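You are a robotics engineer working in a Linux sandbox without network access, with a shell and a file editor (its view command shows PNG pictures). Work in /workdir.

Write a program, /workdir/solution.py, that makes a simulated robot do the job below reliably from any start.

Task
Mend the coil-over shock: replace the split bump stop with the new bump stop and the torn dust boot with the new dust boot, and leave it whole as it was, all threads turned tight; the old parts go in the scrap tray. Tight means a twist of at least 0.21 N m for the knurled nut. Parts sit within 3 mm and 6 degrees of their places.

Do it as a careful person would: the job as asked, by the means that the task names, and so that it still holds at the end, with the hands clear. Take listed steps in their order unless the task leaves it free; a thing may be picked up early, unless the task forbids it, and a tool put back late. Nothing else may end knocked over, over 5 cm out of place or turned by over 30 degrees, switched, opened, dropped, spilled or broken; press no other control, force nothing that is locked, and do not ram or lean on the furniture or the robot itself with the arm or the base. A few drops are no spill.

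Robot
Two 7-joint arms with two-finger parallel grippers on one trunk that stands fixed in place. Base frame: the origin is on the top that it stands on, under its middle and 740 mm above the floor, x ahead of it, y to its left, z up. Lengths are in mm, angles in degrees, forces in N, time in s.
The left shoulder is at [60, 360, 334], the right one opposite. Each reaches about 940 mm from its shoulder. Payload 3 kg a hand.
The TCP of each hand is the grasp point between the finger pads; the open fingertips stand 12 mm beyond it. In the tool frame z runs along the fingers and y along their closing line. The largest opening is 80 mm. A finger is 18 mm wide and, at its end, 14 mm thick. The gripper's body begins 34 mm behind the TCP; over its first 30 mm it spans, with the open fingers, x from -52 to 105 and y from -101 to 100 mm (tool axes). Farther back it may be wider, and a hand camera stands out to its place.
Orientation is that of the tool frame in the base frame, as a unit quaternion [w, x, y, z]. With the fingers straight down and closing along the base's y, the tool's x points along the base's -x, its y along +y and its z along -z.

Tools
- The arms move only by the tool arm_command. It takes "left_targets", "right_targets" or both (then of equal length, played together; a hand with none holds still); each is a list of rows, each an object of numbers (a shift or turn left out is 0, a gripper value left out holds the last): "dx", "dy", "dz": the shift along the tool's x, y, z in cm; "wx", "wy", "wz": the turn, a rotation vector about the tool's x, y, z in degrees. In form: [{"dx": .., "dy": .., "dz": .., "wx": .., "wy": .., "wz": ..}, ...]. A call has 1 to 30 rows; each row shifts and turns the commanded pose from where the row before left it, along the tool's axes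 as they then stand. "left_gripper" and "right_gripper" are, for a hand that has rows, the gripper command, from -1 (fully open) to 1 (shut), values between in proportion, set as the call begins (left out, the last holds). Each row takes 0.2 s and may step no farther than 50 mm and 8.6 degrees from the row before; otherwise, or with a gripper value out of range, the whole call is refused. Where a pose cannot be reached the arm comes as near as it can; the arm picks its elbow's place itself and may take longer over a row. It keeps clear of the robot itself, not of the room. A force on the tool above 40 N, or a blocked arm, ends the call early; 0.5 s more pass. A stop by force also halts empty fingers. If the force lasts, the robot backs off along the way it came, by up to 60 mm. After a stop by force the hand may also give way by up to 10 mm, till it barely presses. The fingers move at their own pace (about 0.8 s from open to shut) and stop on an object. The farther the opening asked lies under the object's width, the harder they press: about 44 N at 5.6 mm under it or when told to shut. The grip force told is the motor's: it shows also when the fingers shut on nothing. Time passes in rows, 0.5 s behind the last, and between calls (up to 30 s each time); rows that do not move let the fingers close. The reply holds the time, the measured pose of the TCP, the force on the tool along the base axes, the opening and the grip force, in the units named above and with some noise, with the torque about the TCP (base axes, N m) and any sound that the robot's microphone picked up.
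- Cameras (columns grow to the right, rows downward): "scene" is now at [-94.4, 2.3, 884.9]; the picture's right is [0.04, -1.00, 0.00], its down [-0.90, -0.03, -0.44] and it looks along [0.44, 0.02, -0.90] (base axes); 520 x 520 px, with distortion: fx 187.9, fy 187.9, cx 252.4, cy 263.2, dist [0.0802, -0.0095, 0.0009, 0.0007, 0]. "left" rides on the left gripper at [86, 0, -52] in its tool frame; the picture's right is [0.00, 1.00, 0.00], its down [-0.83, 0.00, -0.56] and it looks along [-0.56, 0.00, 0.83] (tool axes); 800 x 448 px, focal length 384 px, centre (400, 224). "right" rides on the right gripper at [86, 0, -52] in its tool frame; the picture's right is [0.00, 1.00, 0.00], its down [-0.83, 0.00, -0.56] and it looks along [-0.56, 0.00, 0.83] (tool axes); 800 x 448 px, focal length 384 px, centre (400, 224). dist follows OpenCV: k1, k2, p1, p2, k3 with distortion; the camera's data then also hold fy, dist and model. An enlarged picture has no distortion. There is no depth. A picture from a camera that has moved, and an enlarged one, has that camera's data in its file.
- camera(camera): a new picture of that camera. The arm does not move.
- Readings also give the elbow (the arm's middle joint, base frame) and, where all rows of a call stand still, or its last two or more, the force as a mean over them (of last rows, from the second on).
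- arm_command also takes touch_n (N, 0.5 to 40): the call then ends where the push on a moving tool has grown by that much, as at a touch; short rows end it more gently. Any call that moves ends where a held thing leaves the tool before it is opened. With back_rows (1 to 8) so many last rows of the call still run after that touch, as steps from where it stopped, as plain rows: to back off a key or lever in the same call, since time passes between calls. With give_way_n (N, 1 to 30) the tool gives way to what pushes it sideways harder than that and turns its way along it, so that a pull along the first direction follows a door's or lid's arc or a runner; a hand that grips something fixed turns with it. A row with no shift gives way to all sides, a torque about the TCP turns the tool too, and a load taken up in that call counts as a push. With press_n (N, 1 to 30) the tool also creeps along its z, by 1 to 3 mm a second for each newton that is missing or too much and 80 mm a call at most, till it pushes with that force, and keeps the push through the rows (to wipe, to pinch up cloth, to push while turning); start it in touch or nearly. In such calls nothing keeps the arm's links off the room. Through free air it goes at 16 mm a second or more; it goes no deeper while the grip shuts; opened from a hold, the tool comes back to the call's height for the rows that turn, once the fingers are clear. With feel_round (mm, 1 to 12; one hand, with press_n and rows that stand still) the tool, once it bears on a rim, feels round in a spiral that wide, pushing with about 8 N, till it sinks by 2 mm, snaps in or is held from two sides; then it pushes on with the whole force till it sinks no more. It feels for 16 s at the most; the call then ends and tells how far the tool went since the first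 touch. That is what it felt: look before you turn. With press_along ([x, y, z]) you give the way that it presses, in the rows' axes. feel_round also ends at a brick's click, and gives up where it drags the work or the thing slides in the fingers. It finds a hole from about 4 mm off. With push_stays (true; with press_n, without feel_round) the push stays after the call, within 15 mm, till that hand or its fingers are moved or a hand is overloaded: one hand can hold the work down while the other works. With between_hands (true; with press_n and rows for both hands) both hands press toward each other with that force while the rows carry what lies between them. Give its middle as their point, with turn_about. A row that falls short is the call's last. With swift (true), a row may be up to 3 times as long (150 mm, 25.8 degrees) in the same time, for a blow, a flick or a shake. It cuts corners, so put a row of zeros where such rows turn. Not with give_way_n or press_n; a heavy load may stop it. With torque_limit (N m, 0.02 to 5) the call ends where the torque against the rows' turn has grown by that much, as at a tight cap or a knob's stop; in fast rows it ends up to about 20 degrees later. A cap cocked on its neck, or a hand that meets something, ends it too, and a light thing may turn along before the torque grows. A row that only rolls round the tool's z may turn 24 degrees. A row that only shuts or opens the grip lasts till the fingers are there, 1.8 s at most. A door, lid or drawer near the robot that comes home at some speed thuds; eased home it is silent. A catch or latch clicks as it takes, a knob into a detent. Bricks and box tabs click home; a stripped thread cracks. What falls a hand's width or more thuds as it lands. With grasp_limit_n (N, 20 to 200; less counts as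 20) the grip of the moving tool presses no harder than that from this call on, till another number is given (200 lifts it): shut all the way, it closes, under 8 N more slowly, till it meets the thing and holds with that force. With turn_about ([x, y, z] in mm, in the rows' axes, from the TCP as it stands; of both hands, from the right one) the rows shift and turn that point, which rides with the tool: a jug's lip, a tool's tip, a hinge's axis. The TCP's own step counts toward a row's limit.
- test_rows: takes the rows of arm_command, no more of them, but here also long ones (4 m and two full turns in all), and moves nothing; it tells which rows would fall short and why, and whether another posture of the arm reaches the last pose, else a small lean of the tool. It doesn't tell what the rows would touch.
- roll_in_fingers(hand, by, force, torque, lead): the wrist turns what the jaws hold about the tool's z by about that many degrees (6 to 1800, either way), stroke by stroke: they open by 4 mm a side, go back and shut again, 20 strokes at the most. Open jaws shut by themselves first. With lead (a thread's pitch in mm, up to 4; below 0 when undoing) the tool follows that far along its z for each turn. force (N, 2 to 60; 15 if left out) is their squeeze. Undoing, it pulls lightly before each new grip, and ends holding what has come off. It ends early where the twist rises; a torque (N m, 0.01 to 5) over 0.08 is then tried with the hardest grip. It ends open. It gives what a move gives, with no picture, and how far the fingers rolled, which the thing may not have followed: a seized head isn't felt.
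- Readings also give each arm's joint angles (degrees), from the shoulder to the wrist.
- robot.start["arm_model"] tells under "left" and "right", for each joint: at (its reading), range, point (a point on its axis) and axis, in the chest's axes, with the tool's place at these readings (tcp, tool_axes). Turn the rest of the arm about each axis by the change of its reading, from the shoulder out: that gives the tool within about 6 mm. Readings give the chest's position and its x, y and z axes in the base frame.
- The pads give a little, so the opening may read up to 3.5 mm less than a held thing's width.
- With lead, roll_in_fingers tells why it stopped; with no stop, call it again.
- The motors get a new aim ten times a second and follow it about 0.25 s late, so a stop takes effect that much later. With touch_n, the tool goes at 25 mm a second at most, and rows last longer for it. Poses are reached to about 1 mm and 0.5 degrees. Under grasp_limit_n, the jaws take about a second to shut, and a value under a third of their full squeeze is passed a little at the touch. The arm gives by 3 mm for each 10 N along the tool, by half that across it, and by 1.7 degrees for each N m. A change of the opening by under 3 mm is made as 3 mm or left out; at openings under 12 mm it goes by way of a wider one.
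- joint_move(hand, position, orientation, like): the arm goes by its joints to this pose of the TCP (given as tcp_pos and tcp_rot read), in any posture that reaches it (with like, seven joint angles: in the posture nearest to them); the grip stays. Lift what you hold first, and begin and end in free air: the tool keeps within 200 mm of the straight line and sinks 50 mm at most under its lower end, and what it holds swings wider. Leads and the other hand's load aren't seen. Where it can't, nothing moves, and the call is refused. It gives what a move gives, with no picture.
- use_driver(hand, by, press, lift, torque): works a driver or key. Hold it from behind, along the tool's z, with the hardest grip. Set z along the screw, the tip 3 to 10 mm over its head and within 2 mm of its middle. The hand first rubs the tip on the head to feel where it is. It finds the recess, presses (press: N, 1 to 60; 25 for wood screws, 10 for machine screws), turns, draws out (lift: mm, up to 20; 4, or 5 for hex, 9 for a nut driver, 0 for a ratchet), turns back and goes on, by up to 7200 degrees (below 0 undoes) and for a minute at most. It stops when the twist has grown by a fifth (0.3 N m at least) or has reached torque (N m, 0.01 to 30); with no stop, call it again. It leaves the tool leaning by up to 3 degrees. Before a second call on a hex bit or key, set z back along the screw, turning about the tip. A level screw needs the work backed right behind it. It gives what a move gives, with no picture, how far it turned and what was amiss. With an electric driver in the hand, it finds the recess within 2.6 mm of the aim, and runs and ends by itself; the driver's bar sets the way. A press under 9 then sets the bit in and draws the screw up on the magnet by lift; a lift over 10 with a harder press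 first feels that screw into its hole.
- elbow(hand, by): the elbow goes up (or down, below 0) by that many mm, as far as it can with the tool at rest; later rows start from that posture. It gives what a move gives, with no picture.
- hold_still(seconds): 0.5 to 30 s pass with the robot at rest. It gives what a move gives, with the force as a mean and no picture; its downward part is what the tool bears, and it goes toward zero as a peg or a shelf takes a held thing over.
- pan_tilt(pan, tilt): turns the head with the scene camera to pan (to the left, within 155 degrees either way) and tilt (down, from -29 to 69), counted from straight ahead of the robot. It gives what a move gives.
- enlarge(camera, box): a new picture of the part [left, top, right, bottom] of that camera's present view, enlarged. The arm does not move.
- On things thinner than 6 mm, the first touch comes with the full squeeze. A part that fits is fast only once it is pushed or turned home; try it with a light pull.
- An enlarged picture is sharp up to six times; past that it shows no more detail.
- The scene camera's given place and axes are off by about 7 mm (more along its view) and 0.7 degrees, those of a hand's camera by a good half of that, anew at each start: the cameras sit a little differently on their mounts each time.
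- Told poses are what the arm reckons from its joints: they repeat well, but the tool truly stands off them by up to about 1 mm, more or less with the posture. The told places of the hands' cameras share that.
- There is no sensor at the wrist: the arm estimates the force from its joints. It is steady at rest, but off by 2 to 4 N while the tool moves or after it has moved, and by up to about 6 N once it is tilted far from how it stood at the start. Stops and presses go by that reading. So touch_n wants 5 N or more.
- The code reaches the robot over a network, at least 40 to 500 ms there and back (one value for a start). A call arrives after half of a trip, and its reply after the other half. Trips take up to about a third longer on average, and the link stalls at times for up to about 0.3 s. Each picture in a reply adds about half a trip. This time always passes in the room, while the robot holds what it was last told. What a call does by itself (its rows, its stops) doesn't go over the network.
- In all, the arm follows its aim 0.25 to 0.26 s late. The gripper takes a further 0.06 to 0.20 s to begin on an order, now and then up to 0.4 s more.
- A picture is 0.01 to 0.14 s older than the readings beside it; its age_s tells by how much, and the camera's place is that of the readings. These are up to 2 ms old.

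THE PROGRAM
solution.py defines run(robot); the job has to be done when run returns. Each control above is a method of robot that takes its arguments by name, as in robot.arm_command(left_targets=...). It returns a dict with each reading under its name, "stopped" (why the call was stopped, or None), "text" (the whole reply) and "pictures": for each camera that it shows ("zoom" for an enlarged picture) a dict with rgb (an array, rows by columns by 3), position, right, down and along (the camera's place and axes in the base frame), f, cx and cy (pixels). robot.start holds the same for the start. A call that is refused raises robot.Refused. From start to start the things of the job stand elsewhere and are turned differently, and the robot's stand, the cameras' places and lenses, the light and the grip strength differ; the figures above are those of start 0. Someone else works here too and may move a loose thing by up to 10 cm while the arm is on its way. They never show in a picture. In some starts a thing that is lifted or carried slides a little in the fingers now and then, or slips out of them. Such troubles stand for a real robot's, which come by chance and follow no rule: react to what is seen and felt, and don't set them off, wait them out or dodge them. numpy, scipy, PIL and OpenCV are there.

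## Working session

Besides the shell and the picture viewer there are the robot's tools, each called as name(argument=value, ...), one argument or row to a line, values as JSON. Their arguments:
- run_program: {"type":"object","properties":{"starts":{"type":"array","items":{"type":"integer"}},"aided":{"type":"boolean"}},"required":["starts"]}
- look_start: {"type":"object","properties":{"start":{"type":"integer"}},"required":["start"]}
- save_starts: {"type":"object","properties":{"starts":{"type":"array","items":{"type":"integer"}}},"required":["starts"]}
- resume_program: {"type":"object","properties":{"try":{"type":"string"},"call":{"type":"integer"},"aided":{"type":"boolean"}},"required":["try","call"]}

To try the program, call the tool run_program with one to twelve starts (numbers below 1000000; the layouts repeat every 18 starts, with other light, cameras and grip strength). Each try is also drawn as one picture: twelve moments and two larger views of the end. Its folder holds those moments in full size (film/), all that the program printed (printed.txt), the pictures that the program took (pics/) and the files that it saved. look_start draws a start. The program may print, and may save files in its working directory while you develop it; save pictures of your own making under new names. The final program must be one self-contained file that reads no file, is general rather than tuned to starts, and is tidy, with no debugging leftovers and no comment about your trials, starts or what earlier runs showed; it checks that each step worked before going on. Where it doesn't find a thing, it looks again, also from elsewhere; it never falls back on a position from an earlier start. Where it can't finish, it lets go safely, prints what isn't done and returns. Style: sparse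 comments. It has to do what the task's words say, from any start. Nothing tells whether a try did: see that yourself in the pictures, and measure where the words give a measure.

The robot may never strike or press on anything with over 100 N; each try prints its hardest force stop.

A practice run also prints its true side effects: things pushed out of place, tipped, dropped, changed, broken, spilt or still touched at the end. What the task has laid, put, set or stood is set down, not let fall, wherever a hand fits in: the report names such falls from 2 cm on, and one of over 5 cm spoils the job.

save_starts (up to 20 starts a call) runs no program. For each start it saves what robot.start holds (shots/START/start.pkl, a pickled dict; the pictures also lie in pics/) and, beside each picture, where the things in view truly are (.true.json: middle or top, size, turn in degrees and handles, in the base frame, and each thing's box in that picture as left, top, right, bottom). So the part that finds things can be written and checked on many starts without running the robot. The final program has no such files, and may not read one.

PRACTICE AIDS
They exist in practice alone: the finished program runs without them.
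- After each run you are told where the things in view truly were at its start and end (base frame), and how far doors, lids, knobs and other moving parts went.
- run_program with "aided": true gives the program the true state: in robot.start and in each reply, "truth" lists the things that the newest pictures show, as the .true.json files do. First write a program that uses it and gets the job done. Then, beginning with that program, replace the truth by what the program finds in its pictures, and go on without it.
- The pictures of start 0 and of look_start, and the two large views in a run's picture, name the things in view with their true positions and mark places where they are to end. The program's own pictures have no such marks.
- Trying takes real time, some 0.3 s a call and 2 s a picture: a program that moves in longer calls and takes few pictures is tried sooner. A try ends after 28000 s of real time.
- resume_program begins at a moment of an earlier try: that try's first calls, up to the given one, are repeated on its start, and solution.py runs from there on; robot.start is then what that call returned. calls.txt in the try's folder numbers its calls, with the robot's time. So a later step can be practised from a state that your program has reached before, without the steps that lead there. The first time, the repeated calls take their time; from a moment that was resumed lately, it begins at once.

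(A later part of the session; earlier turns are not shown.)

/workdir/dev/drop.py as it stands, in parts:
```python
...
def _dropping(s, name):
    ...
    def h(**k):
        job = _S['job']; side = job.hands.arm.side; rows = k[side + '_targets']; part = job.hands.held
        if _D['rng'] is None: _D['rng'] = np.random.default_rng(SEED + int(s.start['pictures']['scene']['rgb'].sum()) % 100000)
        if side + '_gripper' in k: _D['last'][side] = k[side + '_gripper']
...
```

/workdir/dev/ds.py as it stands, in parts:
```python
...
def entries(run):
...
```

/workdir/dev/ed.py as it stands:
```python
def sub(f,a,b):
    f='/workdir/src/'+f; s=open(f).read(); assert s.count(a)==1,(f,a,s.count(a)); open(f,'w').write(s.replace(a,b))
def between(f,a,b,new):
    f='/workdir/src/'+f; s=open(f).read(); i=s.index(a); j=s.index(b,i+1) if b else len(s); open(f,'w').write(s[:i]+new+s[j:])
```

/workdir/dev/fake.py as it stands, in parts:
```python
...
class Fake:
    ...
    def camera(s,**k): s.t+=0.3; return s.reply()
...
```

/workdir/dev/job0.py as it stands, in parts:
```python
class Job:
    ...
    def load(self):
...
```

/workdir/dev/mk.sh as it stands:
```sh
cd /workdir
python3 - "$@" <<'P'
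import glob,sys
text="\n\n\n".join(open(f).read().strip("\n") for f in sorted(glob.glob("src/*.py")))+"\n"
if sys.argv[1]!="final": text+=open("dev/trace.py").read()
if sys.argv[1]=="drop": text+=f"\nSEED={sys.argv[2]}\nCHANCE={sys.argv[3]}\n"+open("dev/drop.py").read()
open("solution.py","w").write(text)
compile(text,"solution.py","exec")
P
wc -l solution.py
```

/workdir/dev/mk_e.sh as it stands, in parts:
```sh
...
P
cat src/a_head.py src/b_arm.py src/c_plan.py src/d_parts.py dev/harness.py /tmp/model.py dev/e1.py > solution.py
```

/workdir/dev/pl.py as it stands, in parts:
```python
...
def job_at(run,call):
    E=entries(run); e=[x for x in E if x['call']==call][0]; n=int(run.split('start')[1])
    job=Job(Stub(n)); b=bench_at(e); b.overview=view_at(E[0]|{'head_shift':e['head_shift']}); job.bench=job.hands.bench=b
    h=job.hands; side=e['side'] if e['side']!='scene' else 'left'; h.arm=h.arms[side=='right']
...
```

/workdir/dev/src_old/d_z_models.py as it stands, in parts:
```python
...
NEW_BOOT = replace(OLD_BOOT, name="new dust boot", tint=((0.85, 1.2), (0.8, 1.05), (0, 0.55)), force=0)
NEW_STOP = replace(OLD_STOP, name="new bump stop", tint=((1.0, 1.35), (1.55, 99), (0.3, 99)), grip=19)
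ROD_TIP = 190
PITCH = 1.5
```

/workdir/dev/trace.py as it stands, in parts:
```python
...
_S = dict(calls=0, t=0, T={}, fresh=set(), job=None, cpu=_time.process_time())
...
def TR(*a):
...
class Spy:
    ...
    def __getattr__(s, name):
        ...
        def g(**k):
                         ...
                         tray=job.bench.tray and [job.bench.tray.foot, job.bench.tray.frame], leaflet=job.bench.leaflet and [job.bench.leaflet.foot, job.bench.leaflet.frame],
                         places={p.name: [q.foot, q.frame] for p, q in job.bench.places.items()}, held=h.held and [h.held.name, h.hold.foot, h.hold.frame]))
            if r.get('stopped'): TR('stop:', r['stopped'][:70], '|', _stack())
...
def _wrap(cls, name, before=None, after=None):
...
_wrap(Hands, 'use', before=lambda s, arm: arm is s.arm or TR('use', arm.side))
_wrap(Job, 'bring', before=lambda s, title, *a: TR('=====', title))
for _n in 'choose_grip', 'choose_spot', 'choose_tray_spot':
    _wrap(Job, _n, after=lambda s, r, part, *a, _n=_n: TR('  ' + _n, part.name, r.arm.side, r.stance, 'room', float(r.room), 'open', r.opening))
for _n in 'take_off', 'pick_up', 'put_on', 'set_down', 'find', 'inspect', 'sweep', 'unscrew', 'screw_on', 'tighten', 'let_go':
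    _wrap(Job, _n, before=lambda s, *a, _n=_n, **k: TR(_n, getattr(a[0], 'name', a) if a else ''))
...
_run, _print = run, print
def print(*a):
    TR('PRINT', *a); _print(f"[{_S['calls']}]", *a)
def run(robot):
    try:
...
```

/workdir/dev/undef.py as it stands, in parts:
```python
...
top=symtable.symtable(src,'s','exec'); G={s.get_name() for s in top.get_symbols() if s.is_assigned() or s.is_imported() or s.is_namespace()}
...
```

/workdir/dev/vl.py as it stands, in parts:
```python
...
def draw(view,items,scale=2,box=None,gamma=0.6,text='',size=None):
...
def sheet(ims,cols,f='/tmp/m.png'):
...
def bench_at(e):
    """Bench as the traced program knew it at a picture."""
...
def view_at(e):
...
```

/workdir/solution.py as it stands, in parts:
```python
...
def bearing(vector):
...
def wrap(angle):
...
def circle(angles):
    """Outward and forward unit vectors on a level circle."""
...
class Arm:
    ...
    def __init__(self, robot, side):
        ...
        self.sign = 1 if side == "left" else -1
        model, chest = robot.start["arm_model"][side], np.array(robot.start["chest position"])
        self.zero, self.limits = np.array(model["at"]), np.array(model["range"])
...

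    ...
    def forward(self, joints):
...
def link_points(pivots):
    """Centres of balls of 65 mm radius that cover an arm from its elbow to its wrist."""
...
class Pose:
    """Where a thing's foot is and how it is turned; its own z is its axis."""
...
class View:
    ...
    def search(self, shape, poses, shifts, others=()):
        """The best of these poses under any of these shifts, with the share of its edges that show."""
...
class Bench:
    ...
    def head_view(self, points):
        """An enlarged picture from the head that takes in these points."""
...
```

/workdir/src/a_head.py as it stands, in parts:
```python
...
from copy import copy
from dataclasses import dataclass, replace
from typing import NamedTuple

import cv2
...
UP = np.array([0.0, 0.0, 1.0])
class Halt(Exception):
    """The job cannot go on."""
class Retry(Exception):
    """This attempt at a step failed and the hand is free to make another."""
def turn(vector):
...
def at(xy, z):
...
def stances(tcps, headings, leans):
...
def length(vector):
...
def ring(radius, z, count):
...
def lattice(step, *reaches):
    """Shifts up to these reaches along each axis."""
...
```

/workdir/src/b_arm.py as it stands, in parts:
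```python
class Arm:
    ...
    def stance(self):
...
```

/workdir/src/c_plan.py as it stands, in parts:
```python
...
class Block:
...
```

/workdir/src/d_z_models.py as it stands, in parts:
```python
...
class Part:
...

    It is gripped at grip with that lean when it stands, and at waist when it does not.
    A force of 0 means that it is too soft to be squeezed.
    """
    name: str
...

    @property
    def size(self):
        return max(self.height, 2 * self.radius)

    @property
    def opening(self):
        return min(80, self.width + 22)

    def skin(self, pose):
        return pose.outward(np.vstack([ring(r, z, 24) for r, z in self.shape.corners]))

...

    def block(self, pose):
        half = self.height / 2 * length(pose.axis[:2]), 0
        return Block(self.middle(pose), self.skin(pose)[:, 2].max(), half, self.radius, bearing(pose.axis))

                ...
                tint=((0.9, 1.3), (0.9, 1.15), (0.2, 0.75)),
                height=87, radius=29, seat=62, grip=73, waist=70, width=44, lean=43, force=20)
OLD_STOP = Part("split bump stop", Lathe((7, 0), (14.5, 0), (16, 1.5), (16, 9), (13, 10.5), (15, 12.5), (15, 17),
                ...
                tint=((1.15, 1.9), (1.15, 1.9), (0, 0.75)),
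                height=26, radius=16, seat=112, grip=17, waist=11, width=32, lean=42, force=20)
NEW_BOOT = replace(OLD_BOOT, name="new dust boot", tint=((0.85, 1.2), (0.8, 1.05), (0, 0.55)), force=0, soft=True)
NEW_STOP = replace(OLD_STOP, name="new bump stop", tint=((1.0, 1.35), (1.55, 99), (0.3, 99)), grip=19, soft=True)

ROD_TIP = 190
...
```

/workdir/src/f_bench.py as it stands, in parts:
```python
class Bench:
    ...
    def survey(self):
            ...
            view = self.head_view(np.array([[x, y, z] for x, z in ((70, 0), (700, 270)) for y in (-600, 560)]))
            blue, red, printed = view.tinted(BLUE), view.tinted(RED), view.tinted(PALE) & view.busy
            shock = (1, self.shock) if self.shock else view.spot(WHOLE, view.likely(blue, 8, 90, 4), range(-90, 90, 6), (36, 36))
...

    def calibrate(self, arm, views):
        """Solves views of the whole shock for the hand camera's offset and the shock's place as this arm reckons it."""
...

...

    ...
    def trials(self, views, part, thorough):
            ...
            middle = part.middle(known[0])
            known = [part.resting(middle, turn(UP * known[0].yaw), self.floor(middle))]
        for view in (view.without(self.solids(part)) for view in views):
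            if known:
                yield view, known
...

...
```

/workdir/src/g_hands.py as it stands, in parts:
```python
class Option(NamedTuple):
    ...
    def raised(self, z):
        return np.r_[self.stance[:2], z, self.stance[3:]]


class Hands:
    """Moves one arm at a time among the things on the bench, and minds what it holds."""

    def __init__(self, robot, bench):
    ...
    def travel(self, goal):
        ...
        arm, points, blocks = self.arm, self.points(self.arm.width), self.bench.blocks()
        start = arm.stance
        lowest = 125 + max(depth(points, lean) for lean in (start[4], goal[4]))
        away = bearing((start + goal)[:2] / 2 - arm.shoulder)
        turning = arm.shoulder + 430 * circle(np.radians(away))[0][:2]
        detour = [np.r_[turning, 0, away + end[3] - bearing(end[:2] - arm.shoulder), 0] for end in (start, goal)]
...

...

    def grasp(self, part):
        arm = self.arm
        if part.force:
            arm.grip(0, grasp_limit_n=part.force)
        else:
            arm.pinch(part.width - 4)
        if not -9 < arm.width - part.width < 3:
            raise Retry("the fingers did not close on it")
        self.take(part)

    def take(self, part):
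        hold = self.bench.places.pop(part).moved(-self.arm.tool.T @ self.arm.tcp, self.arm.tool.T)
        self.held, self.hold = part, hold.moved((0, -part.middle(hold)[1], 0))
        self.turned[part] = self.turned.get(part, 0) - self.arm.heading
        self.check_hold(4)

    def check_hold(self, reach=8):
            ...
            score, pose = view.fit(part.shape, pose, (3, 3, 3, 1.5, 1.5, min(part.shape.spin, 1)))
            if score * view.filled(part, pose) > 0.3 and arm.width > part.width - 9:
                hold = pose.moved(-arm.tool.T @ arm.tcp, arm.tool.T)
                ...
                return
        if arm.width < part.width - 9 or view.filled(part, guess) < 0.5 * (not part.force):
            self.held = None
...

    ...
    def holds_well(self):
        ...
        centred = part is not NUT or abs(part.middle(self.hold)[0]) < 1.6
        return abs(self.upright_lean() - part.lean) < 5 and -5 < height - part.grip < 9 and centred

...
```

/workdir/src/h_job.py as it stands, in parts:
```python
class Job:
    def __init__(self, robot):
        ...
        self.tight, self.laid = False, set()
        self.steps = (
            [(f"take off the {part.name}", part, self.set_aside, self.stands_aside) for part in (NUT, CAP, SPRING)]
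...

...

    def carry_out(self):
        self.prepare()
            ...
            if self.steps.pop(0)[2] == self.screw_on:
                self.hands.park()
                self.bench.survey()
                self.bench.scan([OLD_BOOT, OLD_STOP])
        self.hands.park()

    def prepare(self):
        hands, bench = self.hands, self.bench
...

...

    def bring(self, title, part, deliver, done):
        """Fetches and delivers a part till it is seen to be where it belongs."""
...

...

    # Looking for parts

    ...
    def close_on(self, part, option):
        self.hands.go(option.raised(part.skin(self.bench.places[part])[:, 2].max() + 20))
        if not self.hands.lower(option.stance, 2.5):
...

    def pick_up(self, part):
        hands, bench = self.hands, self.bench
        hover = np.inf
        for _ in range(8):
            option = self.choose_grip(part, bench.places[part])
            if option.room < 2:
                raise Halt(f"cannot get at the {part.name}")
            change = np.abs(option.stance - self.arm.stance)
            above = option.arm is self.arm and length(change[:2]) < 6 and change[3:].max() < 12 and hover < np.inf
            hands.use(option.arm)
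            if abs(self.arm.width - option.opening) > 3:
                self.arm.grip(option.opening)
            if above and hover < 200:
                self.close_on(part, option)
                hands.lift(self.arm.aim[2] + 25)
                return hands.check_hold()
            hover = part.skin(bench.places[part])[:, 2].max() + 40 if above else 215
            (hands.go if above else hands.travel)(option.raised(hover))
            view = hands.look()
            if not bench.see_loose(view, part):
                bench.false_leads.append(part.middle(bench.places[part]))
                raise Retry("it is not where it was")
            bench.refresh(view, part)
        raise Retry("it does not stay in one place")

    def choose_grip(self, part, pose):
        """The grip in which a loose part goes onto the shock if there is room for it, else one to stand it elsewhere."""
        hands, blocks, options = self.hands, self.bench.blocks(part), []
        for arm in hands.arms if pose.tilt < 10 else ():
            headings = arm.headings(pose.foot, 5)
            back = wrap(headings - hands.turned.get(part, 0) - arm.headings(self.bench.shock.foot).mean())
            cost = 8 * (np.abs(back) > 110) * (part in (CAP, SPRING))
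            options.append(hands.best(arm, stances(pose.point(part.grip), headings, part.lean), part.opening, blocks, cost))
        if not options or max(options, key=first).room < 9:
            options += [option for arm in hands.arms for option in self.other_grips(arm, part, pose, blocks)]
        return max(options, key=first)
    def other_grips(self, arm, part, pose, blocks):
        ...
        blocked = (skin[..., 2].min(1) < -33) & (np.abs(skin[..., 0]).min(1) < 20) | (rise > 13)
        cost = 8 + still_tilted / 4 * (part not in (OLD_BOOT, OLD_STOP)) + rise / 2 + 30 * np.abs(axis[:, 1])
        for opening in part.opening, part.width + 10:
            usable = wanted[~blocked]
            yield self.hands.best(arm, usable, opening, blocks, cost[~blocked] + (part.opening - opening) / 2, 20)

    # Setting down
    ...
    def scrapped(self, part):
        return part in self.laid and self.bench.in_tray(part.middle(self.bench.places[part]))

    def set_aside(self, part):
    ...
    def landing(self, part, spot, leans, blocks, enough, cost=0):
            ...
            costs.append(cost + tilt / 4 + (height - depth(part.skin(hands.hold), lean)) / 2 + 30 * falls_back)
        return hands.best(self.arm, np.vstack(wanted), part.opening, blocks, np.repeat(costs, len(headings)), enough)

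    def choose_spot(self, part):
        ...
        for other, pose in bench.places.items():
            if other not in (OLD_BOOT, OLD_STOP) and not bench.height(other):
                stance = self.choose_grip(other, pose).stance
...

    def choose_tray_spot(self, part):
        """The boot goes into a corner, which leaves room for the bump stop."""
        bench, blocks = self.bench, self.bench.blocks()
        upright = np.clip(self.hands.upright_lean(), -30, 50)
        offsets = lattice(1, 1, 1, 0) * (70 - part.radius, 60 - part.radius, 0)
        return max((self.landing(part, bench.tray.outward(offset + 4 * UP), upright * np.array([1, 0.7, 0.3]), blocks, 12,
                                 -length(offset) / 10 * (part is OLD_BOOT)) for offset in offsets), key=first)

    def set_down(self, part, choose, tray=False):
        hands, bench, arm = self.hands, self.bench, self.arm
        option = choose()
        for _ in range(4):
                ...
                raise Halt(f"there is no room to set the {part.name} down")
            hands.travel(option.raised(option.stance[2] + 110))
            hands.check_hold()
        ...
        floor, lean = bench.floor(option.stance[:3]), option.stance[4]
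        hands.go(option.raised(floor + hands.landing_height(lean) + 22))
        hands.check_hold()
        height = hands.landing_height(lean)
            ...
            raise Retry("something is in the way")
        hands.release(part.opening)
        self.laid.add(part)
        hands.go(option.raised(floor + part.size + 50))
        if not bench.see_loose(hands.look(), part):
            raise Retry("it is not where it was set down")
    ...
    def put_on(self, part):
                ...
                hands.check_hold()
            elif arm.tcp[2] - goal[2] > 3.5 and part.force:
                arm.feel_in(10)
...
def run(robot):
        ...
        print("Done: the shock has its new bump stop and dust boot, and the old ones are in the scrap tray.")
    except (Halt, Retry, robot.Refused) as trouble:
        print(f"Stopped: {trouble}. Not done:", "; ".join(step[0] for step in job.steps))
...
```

View /tmp/m.png

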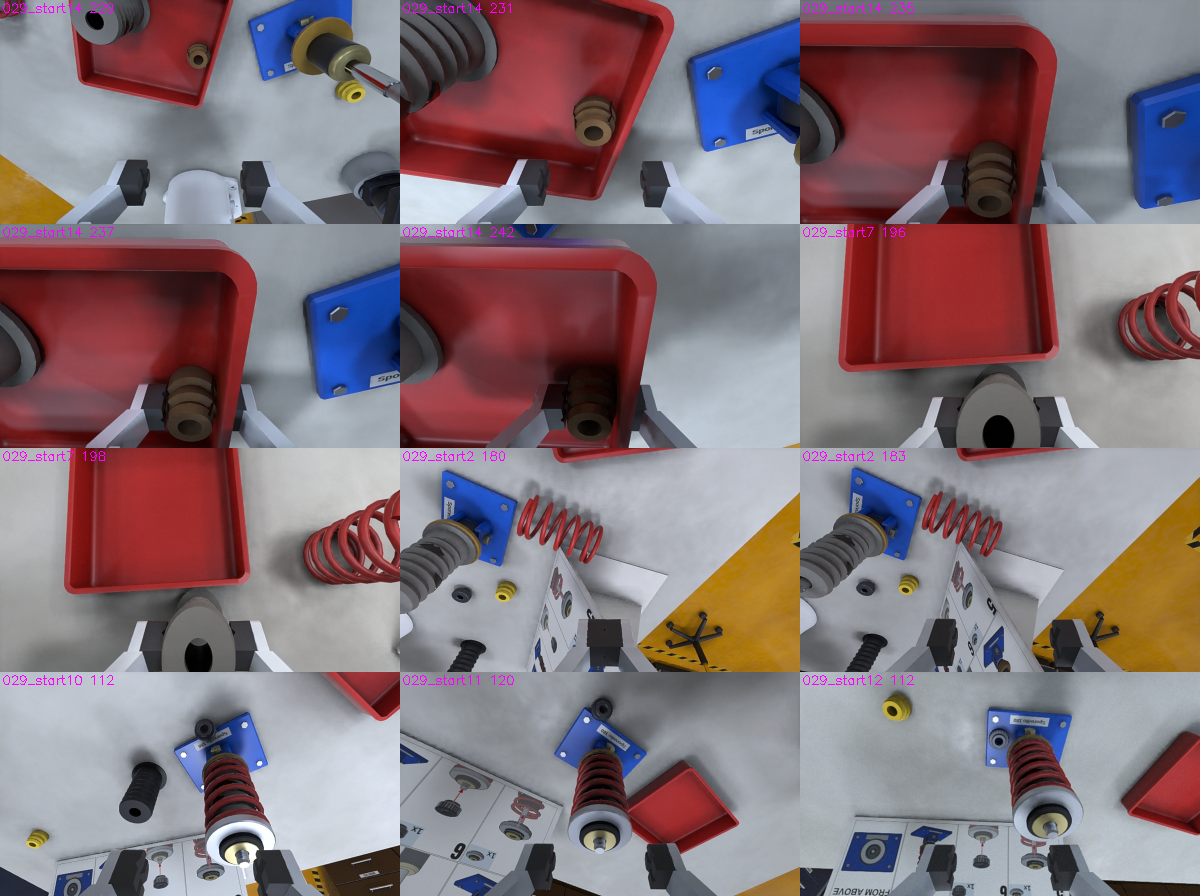

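```bash
cd /workdir/dev; cp -r ../src /tmp/src_before_ctx5; cat > e1.py <<'P'
from ed import *
sub('a_head.py','from dataclasses import dataclass, replace\n','from dataclasses import dataclass, replace\nfrom functools import partial\n')

# parts
sub('d_z_models.py','''    It is gripped at grip with that lean when it stands, and at waist when it does not.
    A force of 0 means that it is too soft to be squeezed.
    """''','''    It is gripped at grip with that lean when it stands, and at waist when it does not.
    """''')
sub('d_z_models.py','''    def skin(self, pose):''','''    @property
    def least_width(self):
        return self.width * (0.6 if self.soft else 0.68)

    def skin(self, pose):''')
sub('d_z_models.py','width=44, lean=43, force=20)','width=44, lean=43, force=20, soft=True)')
sub('d_z_models.py','width=32, lean=42, force=20)','width=32, lean=42, force=20, soft=True)')
sub('d_z_models.py',', (0, 0.55)), force=0, soft=True)',', (0, 0.55)))')
sub('d_z_models.py','grip=19, soft=True)\n','grip=19)\nOLD_PARTS = OLD_BOOT, OLD_STOP\n')

# bench
between('f_bench.py','''            blue, red, printed =''','''    def calibrate''','''            blind = view.without(self.solids(None)[:-1]) if self.shock else view
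            blue, red, printed = view.tinted(BLUE), view.tinted(RED), view.tinted(PALE) & view.busy
            trays = [place for place in blind.likely(red, 20, 150, 3) if not self.tray or length(place - self.tray.foot) < 170]
            shock = (1, self.shock) if self.shock else view.spot(WHOLE, view.likely(blue, 8, 90, 4), range(-90, 90, 6), (36, 36))
            tray = blind.spot(TRAY, trays, range(0, 180, 4), (24, 24))
            leaflet = view.spot(LEAFLET, view.likely(printed, 230, 300, 2), range(-30, 31, 2), (150, 130))
            if min(shock[0], tray[0], leaflet[0]) > 0.42:
                break
        for name, (score, _), least in ("shock", shock, 0.42), ("scrap tray", tray, 0.36), ("leaflet", leaflet, 0.2):
            if score < least:
                raise Retry("could not find the " + name)
        self.shock, self.tray, self.leaflet, self.overview = shock[1], tray[1], leaflet[1], view

''')
sub('f_bench.py','''            known = [part.resting(middle, turn(UP * known[0].yaw), self.floor(middle))]
''','''            known = [part.resting(middle, turn(UP * known[0].yaw), self.floor(middle))]
        known += [pose.moved(0, turn(180 * pose.frame[:, 0]), part.middle(pose)) for pose in known if part is not SPRING]
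''')

# hands
sub('g_hands.py','''        return np.r_[self.stance[:2], z, self.stance[3:]]
''','''        return np.r_[self.stance[:2], z, self.stance[3:]]

    def watching(self, z):
        """Raised, at a lean that lets the camera see the place below."""
        return np.r_[self.stance[:2], z, self.stance[3], np.clip(self.stance[4], 0, 50)]
''')
between('g_hands.py','    def grasp(self, part):','        self.turned[part] =','''    def grasp(self, part):
        """The new boot has to stay round to go onto the shock, so it is only pinched where it stands."""
        arm = self.arm
        if part is NEW_BOOT and self.bench.places[part].tilt < 10:
            arm.pinch(part.width - 4)
        else:
            arm.grip(0, grasp_limit_n=part.force)
        if not part.least_width < arm.width < part.width + 3:
            raise Retry("the fingers did not close on it")
        self.take(part)

    def take(self, part):
        hold = self.bench.places.pop(part).moved(-self.arm.tool.T @ self.arm.tcp, self.arm.tool.T)
        middle, squared = part.middle(hold), turn(np.degrees(np.cross(hold.axis, hold.axis * (1, 0, 1))))
        self.held, self.hold = part, hold.moved((0, -middle[1], 0), squared, middle)
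''')
sub('g_hands.py','> 0.3 and arm.width > part.width - 9:','> 0.3 and arm.width > part.least_width:')
sub('g_hands.py','if arm.width < part.width - 9 or view.filled(part, guess) < 0.5 * (not part.force):','if arm.width < part.least_width or (part is NEW_BOOT and view.filled(part, guess) < 0.5):')
sub('g_hands.py','''        return abs(self.upright_lean() - part.lean) < 5 and -5 < height - part.grip < 9 and centred''',
'''        in_shape = self.arm.width > part.width - 7
        return abs(self.upright_lean() - part.lean) < 5 and -5 < height - part.grip < 9 and centred and in_shape''')

# job
between('h_job.py','        self.steps = (','    @property','''        self.steps = [
            ("find the shock and the new parts", self.prepare),
            *self.errands("take off the {}", (NUT, CAP, SPRING), self.set_aside, self.stands_aside),
            *self.errands("put the {} in the scrap tray", OLD_PARTS, self.scrap, self.scrapped),
            *self.errands("fit the {}", (NEW_STOP, NEW_BOOT, SPRING, CAP), self.put_on, self.bench.seated),
            *self.errands("screw the {} tight", [NUT], self.screw_on, lambda _: self.tight),
            ("look into the scrap tray", self.review_tray),
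            *self.errands("check that the {} is in the scrap tray", OLD_PARTS, self.scrap, self.scrapped),
            ("draw the hands back", self.hands.park),
        ]

''')
between('h_job.py','    def carry_out(self):','    def prepare','''    def errands(self, title, parts, deliver, done):
        return [(title.format(part.name), partial(self.bring, part, deliver, done)) for part in parts]

    def carry_out(self):
        attempts = 0
        while self.steps:
            title, step = self.steps[0]
            try:
                step()
                self.steps, attempts = self.steps[1:], 0
            except Retry as trouble:
                attempts += 1
                if attempts > 9:
                    raise Halt(f"too many attempts to {title}")
                print(f"Trying again to {title}: {trouble}")
                self.hands.back_off()

''')
between('h_job.py','    def bring(self','    # Looking for parts','''    def bring(self, part, deliver, done):
        """Fetches and delivers a part till it is seen to be where it belongs."""
        try:
            for _ in range(7):
                if not self.hands.held:
                    if part not in self.bench.places:
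                        self.find(part)
                    if done(part):
                        return
                    self.laid.discard(part)
                    self.take_off(part) if self.bench.height(part) else self.pick_up(part)
                deliver(part)
            raise Retry("it does not get there")
        except Retry:
            self.bench.places.pop(part, None)
            raise

    def review_tray(self):
        self.hands.park()
        self.bench.survey()
        self.bench.scan([part for part in OLD_PARTS if part in self.laid])

    def let_go(self):
        for _ in range(3):
            try:
                self.hands.back_off()
                if self.hands.held:
                    self.set_aside(self.hands.held)
                return self.hands.park()
            except Exception as trouble:
                print("While letting go:", trouble)

''')
between('h_job.py','    def pick_up(self','    def choose_grip','''    def pick_up(self, part):
        """Comes down on a loose part in two steps, with a look after each."""
        hands, bench = self.hands, self.bench
        looks = 0
        for _ in range(10):
            option = self.choose_grip(part, bench.places[part])
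            option = option if option.room > 2 else self.choose_drag(part)
            if option.room < 2:
                raise Halt(f"cannot get at the {part.name}")
            change = np.abs(option.stance - self.arm.stance)
            if option.arm is not self.arm or length(change[:2]) > 6 or change[3] > 12 or (looks > 1 and change[4] > 12):
                looks = 0
            hands.use(option.arm)
            if abs(self.arm.width - option.opening) > 3:
                self.arm.grip(option.opening)
            if looks == 0:
                hands.travel(option.watching(215))
            elif looks == 1:
                hands.travel(option.raised(215))
                hands.go(option.raised(part.top(bench.places[part]) + 40))
            elif option.opening:
                self.close_on(part, option)
                hands.lift(self.arm.aim[2] + 25)
                return hands.check_hold()
            else:
                self.drag(part, option)
                raise Retry("there was no room for the fingers")
            view, looks = hands.look(), looks + 1
            if not bench.see_loose(view, part):
                bench.false_leads.append(part.middle(bench.places[part]))
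                raise Retry("it is not where it was")
            bench.refresh(view, part)
        raise Retry("it does not stay in one place")

''')
sub('h_job.py','option.raised(part.skin(self.bench.places[part])[:, 2].max() + 20)','option.raised(part.top(self.bench.places[part]) + 20)')
sub('d_z_models.py','''    def block(self, pose):''','''    def top(self, pose):
        return self.skin(pose)[:, 2].max()

    def block(self, pose):''')
sub('d_z_models.py','self.skin(pose)[:, 2].max(), half','self.top(pose), half')
sub('h_job.py','(part not in (OLD_BOOT, OLD_STOP)) + rise','(part not in OLD_PARTS) + rise')
sub('h_job.py','''        for opening in part.opening, part.width + 10:
            usable = wanted[~blocked]
            yield self.hands.best(arm, usable, opening, blocks, cost[~blocked] + (part.opening - opening) / 2, 20)
''','''        for opening in part.opening, part.tight_opening:
            yield self.hands.best(arm, wanted[~blocked], opening, blocks, cost[~blocked] + (part.opening - opening) / 2, 20)

    def way_out(self, part):
        """The level shift that takes a part farthest from the things round it."""
        ways = ring(70, 0, 24)
        paths = part.middle(self.bench.places[part]) + ways[:, None] * [[0.3], [0.6], [1]]
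        return ways[np.min([block.distance(paths) for block in self.bench.blocks(part) + ROBOT_BLOCKS], 0).sum(1).argmax()]

    def choose_drag(self, part):
        """A stance with the shut fingers on top of a part."""
        pose, way, blocks, options = self.bench.places[part], self.way_out(part), self.bench.blocks(part), []
        for arm in self.hands.arms:
            for lean, offset in lattice(1, 4, 1) * (14, part.radius / 140):
                tcp = at(part.middle(pose) + offset * way, part.top(pose) + depth(jaw_points(0), lean))
                wanted = stances(tcp, arm.headings(tcp), lean)
                cost = 100 * (clearance(arm, wanted + np.r_[way, 0, 0], jaw_points(0), blocks) < 2) + 30 * abs(offset)
                options.append(self.hands.best(arm, wanted, 0, blocks, cost + abs(lean) / 10, 15))
        return max(options, key=first)

    def drag(self, part, option):
        arm = self.arm
        self.hands.lower(option.raised(option.stance[2] - 4), 8)
        arm.move(arm.aim + self.way_out(part), pace=5, press_n=8, press_along=(-arm.tool[2]).tolist())
        self.hands.lift(arm.aim[2] + 40)
''')
sub('d_z_models.py','''    @property
    def least_width''','''    @property
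    def tight_opening(self):
        return self.width + 11

    @property
    def least_width''')
sub('h_job.py','''        return part in self.laid and self.bench.in_tray(part.middle(self.bench.places[part]))
''','''        """A part that has fallen into the tray is laid down again, unless the fingers cannot get at it."""
        pose = self.bench.places[part]
        return self.bench.in_tray(part.middle(pose)) and (part in self.laid or self.choose_grip(part, pose).room < 2)
''')
sub('h_job.py','np.vstack(wanted), part.opening, blocks, np.repeat','np.vstack(wanted), part.tight_opening, blocks, np.repeat')
sub('h_job.py','if other not in (OLD_BOOT, OLD_STOP) and not','if other not in OLD_PARTS and not')
between('h_job.py','    def choose_tray_spot','    def set_down','''    def choose_tray_spot(self, part):
        """The boot goes into a corner, which leaves room for the bump stop."""
        bench, blocks, options = self.bench, self.bench.blocks(), []
        leans = np.clip(self.hands.upright_lean(), -30, 50) * np.array([1, 0.7, 0.4, 0])
        offsets = lattice(1 if part is OLD_BOOT else 0.5, 1, 1, 0) * (70 - part.radius, 60 - part.radius, 0)
        for offset in offsets:
            spot = bench.tray.outward(offset + 4 * UP)
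            options.append(self.landing(part, spot, leans, blocks, 12, -length(offset) / 10 * (part is OLD_BOOT)))
        return max(options, key=first)

''')
sub('h_job.py','hands.travel(option.raised(option.stance[2] + 110))','hands.travel(option.watching(option.stance[2] + 110))')
sub('h_job.py','''                hands.park()
                bench.survey()
                bench.scan([other for other in (OLD_BOOT, OLD_STOP) if other in bench.places and not bench.height(other)])
            elif (hands.best(arm, option.stance[None], part.opening, bench.blocks()).room > 0.6 * min(option.room, 25)
''','''                self.review_tray()
            elif (hands.best(arm, option.stance[None], option.opening, bench.blocks()).room > 0.6 * min(option.room, 25)
''')
sub('h_job.py','''        hands.go(option.raised(floor + hands.landing_height(lean) + 22))
''','''        hands.travel(option.raised(arm.aim[2]))
        hands.go(option.raised(floor + hands.landing_height(lean) + 22))
''')
sub('h_job.py','''        hands.release(part.opening)
        self.laid.add(part)
        hands.go(option.raised(floor + part.size + 50))
''','''        hands.release(option.opening)
        self.laid.add(part)
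        hands.go(option.raised(floor + part.size + 50))
        hands.travel(option.watching(arm.aim[2]))
''')
sub('h_job.py','> 3.5 and part.force:','> 3.5 and part is not NEW_BOOT:')
sub('h_job.py','except (Halt, Retry, robot.Refused) as trouble:','except Exception as trouble:')
sub('g_hands.py','''        start = arm.stance
        lowest''','''        start = arm.stance
        if length(goal - start) < 1:
            return
        lowest''')
P
python3 e1.py && sh mk.sh final && python3 undef.py
```

```text
1603 solution.py
unused step lattice
unused opening finger_points
unused section finger_points
unused side finger_points
unused elbow link_points
unused eye edges
unused points contains
unused eye edges
undefined self top
undefined pose top
unused .0 genexpr
unused .0 genexpr
unused but blocks
unused but solids
unused .0 genexpr
unused .0 genexpr
unused .0 genexpr
unused .0 genexpr
unused lowest travel
unused turning travel
unused .0 genexpr
unused title errands
unused deliver errands
unused done errands
unused .0 genexpr
unused paths way_out
unused .0 genexpr
never used run
['run']
```

```bash
cd /workdir/dev; python3 - <<'P'
from ed import *
sub('h_job.py','                hands.travel(option.raised(215))\n','                hands.travel(np.r_[self.arm.stance[:4], option.stance[4]])\n')
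s=open('trace.py').read()
s=s.replace("_wrap(Job, 'bring', before=lambda s, title, *a: TR('=====', title))","_wrap(Job, 'bring', before=lambda s, *a: TR('=====', s.steps[0][0]))")
s=s.replace("'choose_grip', 'choose_spot', 'choose_tray_spot':","'choose_grip', 'choose_spot', 'choose_tray_spot', 'choose_drag':")
s=s.replace("'tighten', 'let_go':","'tighten', 'let_go', 'drag':")
s=s.replace("""def print(*a):
    TR('PRINT', *a); _print(f"[{_S['calls']}]", *a)""","""def print(*a):
    TR('PRINT', *a); _print(f"[{_S['calls']}]", *[str(x)[:150] for x in a])
    if _sys.exc_info()[0] not in (None, Halt, Retry): _print(_tb.format_exc())""")
s=s.replace("held=h.held and","turned={p.name: v for p, v in h.turned.items()}, laid=[p.name for p in job.laid], held=h.held and")
open('trace.py','w').write(s)
P
cat > resume.py <<'P'
_plain_init = Job.__init__
def _resumed(s, robot):
    robot.start = {**robot.start, 'arm_model': STATE['arm_model'], 'pictures': {'scene': robot._r.camera(camera='scene')['pictures']['scene']}}
    _plain_init(s, robot)
    P = lambda x: Pose(np.array(x[0]), np.array(x[1])); names = {p.name: p for p in (NUT, CAP, SPRING, OLD_BOOT, OLD_STOP, NEW_BOOT, NEW_STOP)}
    e, b, h = STATE['entry'], s.bench, s.hands
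    b.shock, b.tray, b.leaflet, b.head_shift = P(e['shock']), P(e['tray']), P(e['leaflet']), np.array(e['head_shift'])
    b.places = {names[n]: P(x) for n, x in e['places'].items()}
    h.turned = {names[n]: v for n, v in e.get('turned', {}).items()}; s.laid = {names[n] for n in e.get('laid', [])}
    for a in h.arms:
        a.lens, a.shock = np.array(STATE['lens'][a.side]), P(STATE['shocks'][a.side])
        mid = a.headings(a.tcp).mean(); a.heading = float(mid + wrap(bearing(a.tool[:, 1]) - 90 - mid))
        a.lean = float(np.degrees(np.arctan2(-a.tool[:, 2] @ circle(np.radians(a.heading))[0], -a.tool[2, 2])))
        if a.side == STATE['side']: h.arm = a
    o = h.arms[h.arm is h.arms[0]]; tcp, _, piv, _ = o.forward(o.joints[None])
    h.arm.in_the_way = np.vstack([link_points(piv)[0], (tcp + piv[:, 6]) / 2, (piv[:, 0] + piv[:, 3]) / 2])
    if e['held']: h.held, h.hold = names[e['held'][0]], P(e['held'][1:])
    b.overview = b.head_view(np.array([[x, y, z] for x, z in ((70, 0), (700, 270)) for y in (-600, 560)]))
    i = [t for t, _ in s.steps].index(e['step'])
    s.steps = s.steps[i:i + STATE['count']] + s.steps[-1:]
    if 'EXTRA' in globals(): EXTRA(s)
Job.__init__ = _resumed
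P
cat > mk.sh <<'E'
cd /workdir
python3 - "$@" <<'P'
import glob,sys,json,pickle
text="\n\n\n".join(open(f).read().strip("\n") for f in sorted(glob.glob("src/*.py")))+"\n"
a=sys.argv
if a[1]!="final": text+=open("dev/trace.py").read()
if a[1]=="drop": text+=f"\nSEED={a[2]}\nCHANCE={a[3]}\n"+open("dev/drop.py").read()
if a[1]=="resume":
    L=[json.loads(l) for l in open(f"runs/{a[2]}/log.jsonl")]; L=[d for d in L if d['kind']=='pic' and d['call']<=int(a[3])]
    H=[d for d in L if d['side']!='scene']; e={k:v for k,v in L[-1].items() if k!='truth'}
    last={d['side']:d for d in H}; n=int(a[2].split('start')[1])%18
    sh={s:([d for d in H if d['side']==s and any(d['lens'])] or [None])[-1] for s in last}
    lens={s:sh[s]['lens'] if sh[s] else [0]*6 for s in last}
    import re
    for l in open(f"runs/{a[2]}/trace.txt"):
        m=re.search(r"calibrated (\w+) (\[.*?\]) (\[.*?\])",l)
        if m and not sh[m[1]]: lens[m[1]]=eval(m[2]); sh[m[1]]={'shock':[eval(m[3]),e['shock'][1]]}
    S=dict(arm_model=pickle.load(open(f"shots/{n}/start.pkl","rb"))['arm_model'],entry=e,side=H[-1]['side'],lens=lens,shocks={s:sh[s]['shock'] for s in sh},count=int(a[4]))
    text+=f"\nSTATE={S!r}\n"+(open(a[5]).read() if len(a)>5 else "")+"\n"+open("dev/resume.py").read()
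open("solution.py","w").write(text)
compile(text,"solution.py","exec")
P
wc -l solution.py
E
cat > t2.py <<'P'
from pl import *
for run,call,part in (('029_start12',112,NUT),('029_start10',112,NUT),('029_start11',120,NUT),('029_start2',183,SPRING)):
    job,e=job_at(run,call); v=view_at(e); t0=time.time()
    ok=job.bench.see_loose(v,part); p=job.bench.places[part]; t1=time.time()
    g=job.choose_grip(part,p); t2=time.time(); d=job.choose_drag(part); t3=time.time()
    print(run,ok,part.middle(p)-job.bench.shock.foot,round(p.tilt),'grip',g.arm.side,g.stance,round(g.room,1),'drag',d.arm.side,d.stance,round(d.room,1),job.way_out(part),round(t1-t0,1),round(t2-t1,1),round(t3-t2,1))
job,e=job_at('029_start6',198); t0=time.time(); o=job.choose_tray_spot(OLD_STOP); print(o.stance,o.room,time.time()-t0)
P
python3 t2.py
```

```text
029_start12 True [ -4.78 -41.7   15.75] 180 grip left [324.5   59.8   23.46 -98.63  58.  ] -5.1 drag left [324.5   52.3   37.61 -89.33  56.  ] 1.0 [ -0. -70.   0.] 0.4 1.5 3.0
029_start10 True [-49.72  -1.97  11.04] 43 grip left [ 280.28   -0.72   22.66 -172.69   58.  ] 3.2 drag right [274.46  -0.44  40.43 109.17  56.  ] 3.8 [-70.   0.   0.] 2.0 0.6 3.2
029_start11 True [-56.56 -39.19  11.43] 158 grip right [273.69  61.33  15.83   3.55 -26.  ] 3.9 drag left [265.24  61.34  36.83 -85.52  42.  ] 15.9 [-70.   0.   0.] 2.2 0.6 3.3
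029_start2 True [112.11  58.6   28.18] 90 grip left [305.21   8.36  28.55  -6.42   2.  ] 4.0 drag left [342.2    7.37  70.16 -11.33 -14.  ] 20.0 [49.5 49.5  0. ] 8.0 0.8 2.8
[283.91 289.64  20.56   2.33  42.26] 2.1191736457965185 2.661228895187378
```

```bash
cd /workdir/dev; cat > t3.py <<'P'
from pl import *
job,e=job_at('029_start6',198); b=job.bench; part=OLD_STOP; blocks=b.blocks()
print(b.tray.foot,b.tray.yaw,b.shock.foot,b.leaflet.foot,{p.name:q.foot for p,q in b.places.items()}, b.tray.inward(b.places[OLD_BOOT].foot))
for lean in (42,30,17,0):
    print(lean)
    for y in np.linspace(-44,44,5):
        print([ (round(o.room),round(o.stance[3])) for x in np.linspace(-54,54,5) for o in [job.landing(part,b.tray.outward(np.array([x,y,4])),[lean],blocks,12)]])
E=entries('029_start10'); e=[x for x in E if x['call']==112][0]; v=view_at(e); bb=bench_at(e)
s,p=bb.sight([v],NUT); print(s,p.tilt,e['T']['knurled nut'])
vv=v.without(bb.solids(NUT))
q=p.moved(0,turn(180*p.frame[:,0]),NUT.middle(p)); s2,q=vv.recognise(NUT,[q]); print(s2,q.tilt)
sheet([draw(v,[(NUT.shape,p)],size=400),draw(v,[(NUT.shape,q)],size=400)],2)
P
python3 t3.py
```

```text
[239.68 262.06   0.28] 89.57245608564257 [329.09  -0.1    0.89] [ 600.43 -248.17   -0.04] {'new dust boot': array([ 300.76, -272.17,   -0.01]), 'new bump stop': array([414.88, -88.  ,  -0.01]), 'knurled nut': array([175.62,  68.95,   0.01]), 'spring top cap': array([179.42, -91.13,   0.2 ]), 'coil spring': array([478.13,  89.15,  -0.07]), 'torn dust boot': array([267.1 , 221.61,   4.09])} [-40.25 -27.72   3.81]
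42
[(-23, -24), (-24, 21), (-3, 46), (2, 2), (-2, -1)]
[(-28, 3), (-29, -2), (-12, 54), (-3, 21), (-1, 48)]
[(-17, -120), (-21, 25), (-20, 1), (-2, 38), (1, 46)]
[(-4, -124), (-19, 12), (-17, -2), (-21, -24), (-16, -36)]
[(-1, -98), (-15, -103), (-20, -76), (-20, -17), (-100, 2)]
30
[(-23, -24), (-23, 21), (-2, 46), (3, 12), (0, 9)]
[(-28, 3), (-28, -2), (-19, 44), (-8, 21), (-17, 8)]
[(-20, 10), (-20, -45), (-20, -29), (-100, -2), (-100, -4)]
[(-15, -104), (-100, 2), (-100, -2), (-100, -4), (-100, 4)]
[(-100, 2), (-100, -3), (-100, 4), (-100, 3), (-100, 2)]
17
[(-24, -14), (-26, 1), (-100, -4), (-100, 2), (-100, -1)]
[(-27, 33), (-100, -2), (-100, 4), (-100, 1), (-100, -2)]
[(-100, 0), (-100, -5), (-100, 1), (-100, -2), (-100, -4)]
[(-100, -4), (-100, 2), (-100, -2), (-100, -4), (-100, 4)]
[(-100, 2), (-100, -3), (-100, 4), (-100, 3), (-100, 2)]
0
[(-100, -4), (-100, 1), (-100, -4), (-100, 2), (-100, -1)]
[(-100, 3), (-100, -2), (-100, 4), (-100, 1), (-100, -2)]
[(-100, 0), (-100, -5), (-100, 1), (-100, -2), (-100, -4)]
[(-100, -4), (-100, 2), (-100, -2), (-100, -4), (-100, 4)]
[(-100, 2), (-100, -3), (-100, 4), (-100, 3), (-100, 2)]
0.5963356965807566 42.823447770441874 {'name': 'knurled nut', 'centre': [277.0, -2.0, 15.0], 'size': [30.0, 30.0, 16.0], 'yaw': 169.0, 'tilt': 148, 'foot_top_z': [-1.0, 31.0]}
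0.6023920370983068 149.48687542332277
```

View /tmp/m.png

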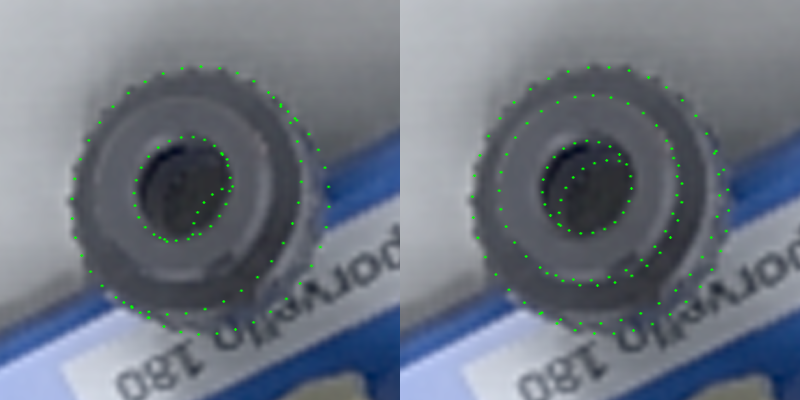

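```bash
cd /workdir/dev; cat > t4.py <<'P'
import json,glob,numpy as np
for f in sorted(glob.glob('/workdir/runs/*/log.jsonl')):
    P={}
    for l in open(f):
        d=json.loads(l)
        for t in d.get('truth') or []:
            if t['name'] in('w scrap','leaflet'): P.setdefault(t['name'],[]).append((t.get('top') or t.get('centre'))[:2])
    print(f.split('/')[3],{n:(p[0],np.ptp(p,axis=0).tolist()) for n,p in P.items()})
P
python3 t4.py; cat > t5.py <<'P'
from pl import *
import json
def layout(n):
    T={}
    for f in _g.glob(f'/workdir/shots/{n}/pics/*.true.json'):
        d=json.load(open(f)); d=d if isinstance(d,list) else d.get('things',d)
        T.update({t['name']:t for t in d})
    return T
T=layout(0); print(T.keys())
P
python3 t5.py
```

```text
022_start1 {'w scrap': ([348.0, 247.0], [0.0, 0.0]), 'leaflet': ([599.0, -57.0], [0.0, 0.0])}
023_start1 {'w scrap': ([348.0, 247.0], [0.0, 0.0]), 'leaflet': ([599.0, -57.0], [0.0, 0.0])}
023_start2 {'w scrap': ([327.0, 198.0], [0.0, 0.0]), 'leaflet': ([469.0, -224.0], [0.0, 0.0])}
023_start3 {'w scrap': ([296.0, 263.0], [0.0, 0.0]), 'leaflet': ([587.0, -244.0], [0.0, 0.0])}
023_start4 {'w scrap': ([433.0, 284.0], [0.0, 0.0]), 'leaflet': ([601.0, -142.0], [0.0, 0.0])}
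024_start1 {'w scrap': ([348.0, 247.0], [0.0, 0.0]), 'leaflet': ([599.0, -57.0], [0.0, 0.0])}
025_start10 {'w scrap': ([256.0, 235.0], [0.0, 1.0]), 'leaflet': ([536.0, -269.0], [0.0, 0.0])}
025_start11 {'w scrap': ([343.0, 288.0], [1.0, 0.0]), 'leaflet': ([573.0, -95.0], [0.0, 0.0])}
025_start12 {'w scrap': ([387.0, 397.0], [0.0, 0.0]), 'leaflet': ([603.0, -7.0], [0.0, 0.0])}
025_start13 {'w scrap': ([304.0, 252.0], [0.0, 0.0]), 'leaflet': ([599.0, -211.0], [0.0, 0.0])}
025_start14 {'w scrap': ([403.0, 284.0], [0.0, 0.0]), 'leaflet': ([582.0, -94.0], [0.0, 0.0])}
025_start16 {'w scrap': ([175.0, 139.0], [0.0, 0.0]), 'leaflet': ([528.0, -373.0], [0.0, 0.0])}
025_start17 {'w scrap': ([273.0, 171.0], [0.0, 0.0]), 'leaflet': ([594.0, -267.0], [0.0, 0.0])}
025_start5 {'w scrap': ([225.0, 117.0], [6.0, 6.0]), 'leaflet': ([525.0, -234.0], [0.0, 0.0])}
025_start6 {'w scrap': ([241.0, 262.0], [0.0, 1.0]), 'leaflet': ([596.0, -250.0], [0.0, 0.0])}
025_start7 {'w scrap': ([450.0, 291.0], [0.0, 0.0]), 'leaflet': ([603.0, -178.0], [0.0, 0.0])}
025_start8 {'w scrap': ([362.0, 304.0], [0.0, 0.0]), 'leaflet': ([586.0, -95.0], [0.0, 0.0])}
025_start9 {'w scrap': ([271.0, 207.0], [0.0, 0.0]), 'leaflet': ([614.0, -350.0], [0.0, 0.0])}
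026_start8 {'w scrap': ([362.0, 304.0], [0.0, 0.0]), 'leaflet': ([586.0, -95.0], [0.0, 0.0])}
027_start0 {'w scrap': ([242.0, 172.0], [1.0, 0.0]), 'leaflet': ([517.0, -319.0], [0.0, 0.0])}
027_start1 {'w scrap': ([348.0, 247.0], [1.0, 0.0]), 'leaflet': ([599.0, -57.0], [0.0, 0.0])}
027_start9 {'w scrap': ([271.0, 207.0], [0.0, 0.0]), 'leaflet': ([614.0, -350.0], [0.0, 0.0])}
029_start10 {'w scrap': ([256.0, 235.0], [0.0, 0.0]), 'leaflet': ([536.0, -269.0], [0.0, 0.0])}
029_start11 {'w scrap': ([343.0, 288.0], [0.0, 0.0]), 'leaflet': ([573.0, -95.0], [0.0, 0.0])}
029_start12 {'w scrap': ([387.0, 397.0], [0.0, 0.0]), 'leaflet': ([603.0, -7.0], [0.0, 0.0])}
029_start13 {'w scrap': ([304.0, 252.0], [1.0, 0.0]), 'leaflet': ([599.0, -211.0], [0.0, 0.0])}
029_start14 {'w scrap': ([403.0, 284.0], [515.0, 922.0]), 'leaflet': ([582.0, -94.0], [0.0, 0.0])}
029_start2 {'w scrap': ([327.0, 198.0], [0.0, 0.0]), 'leaflet': ([469.0, -224.0], [0.0, 1.0])}
029_start3 {'w scrap': ([296.0, 263.0], [0.0, 0.0]), 'leaflet': ([587.0, -244.0], [0.0, 0.0])}
029_start4 {'w scrap': ([433.0, 284.0], [0.0, 0.0]), 'leaflet': ([601.0, -142.0], [0.0, 0.0])}
029_start5 {'w scrap': ([225.0, 117.0], [1.0, 1.0]), 'leaflet': ([525.0, -234.0], [0.0, 0.0])}
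029_start6 {'w scrap': ([241.0, 262.0], [0.0, 1.0]), 'leaflet': ([596.0, -250.0], [0.0, 0.0])}
029_start7 {'w scrap': ([450.0, 291.0], [0.0, 0.0]), 'leaflet': ([603.0, -178.0], [0.0, 0.0])}
029_start8 {'w scrap': ([362.0, 304.0], [0.0, 0.0]), 'leaflet': ([586.0, -95.0], [1.0, 0.0])}Traceback (most recent call last):
  File "/workdir/dev/t5.py", line 9, in <module>
    T=layout(0); print(T.keys())
  File "/workdir/dev/t5.py", line 5, in layout
    for f in _g.glob(f'/workdir/shots/{n}/pics/*.true.json'):
             ^^
NameError: name '_g' is not defined
```

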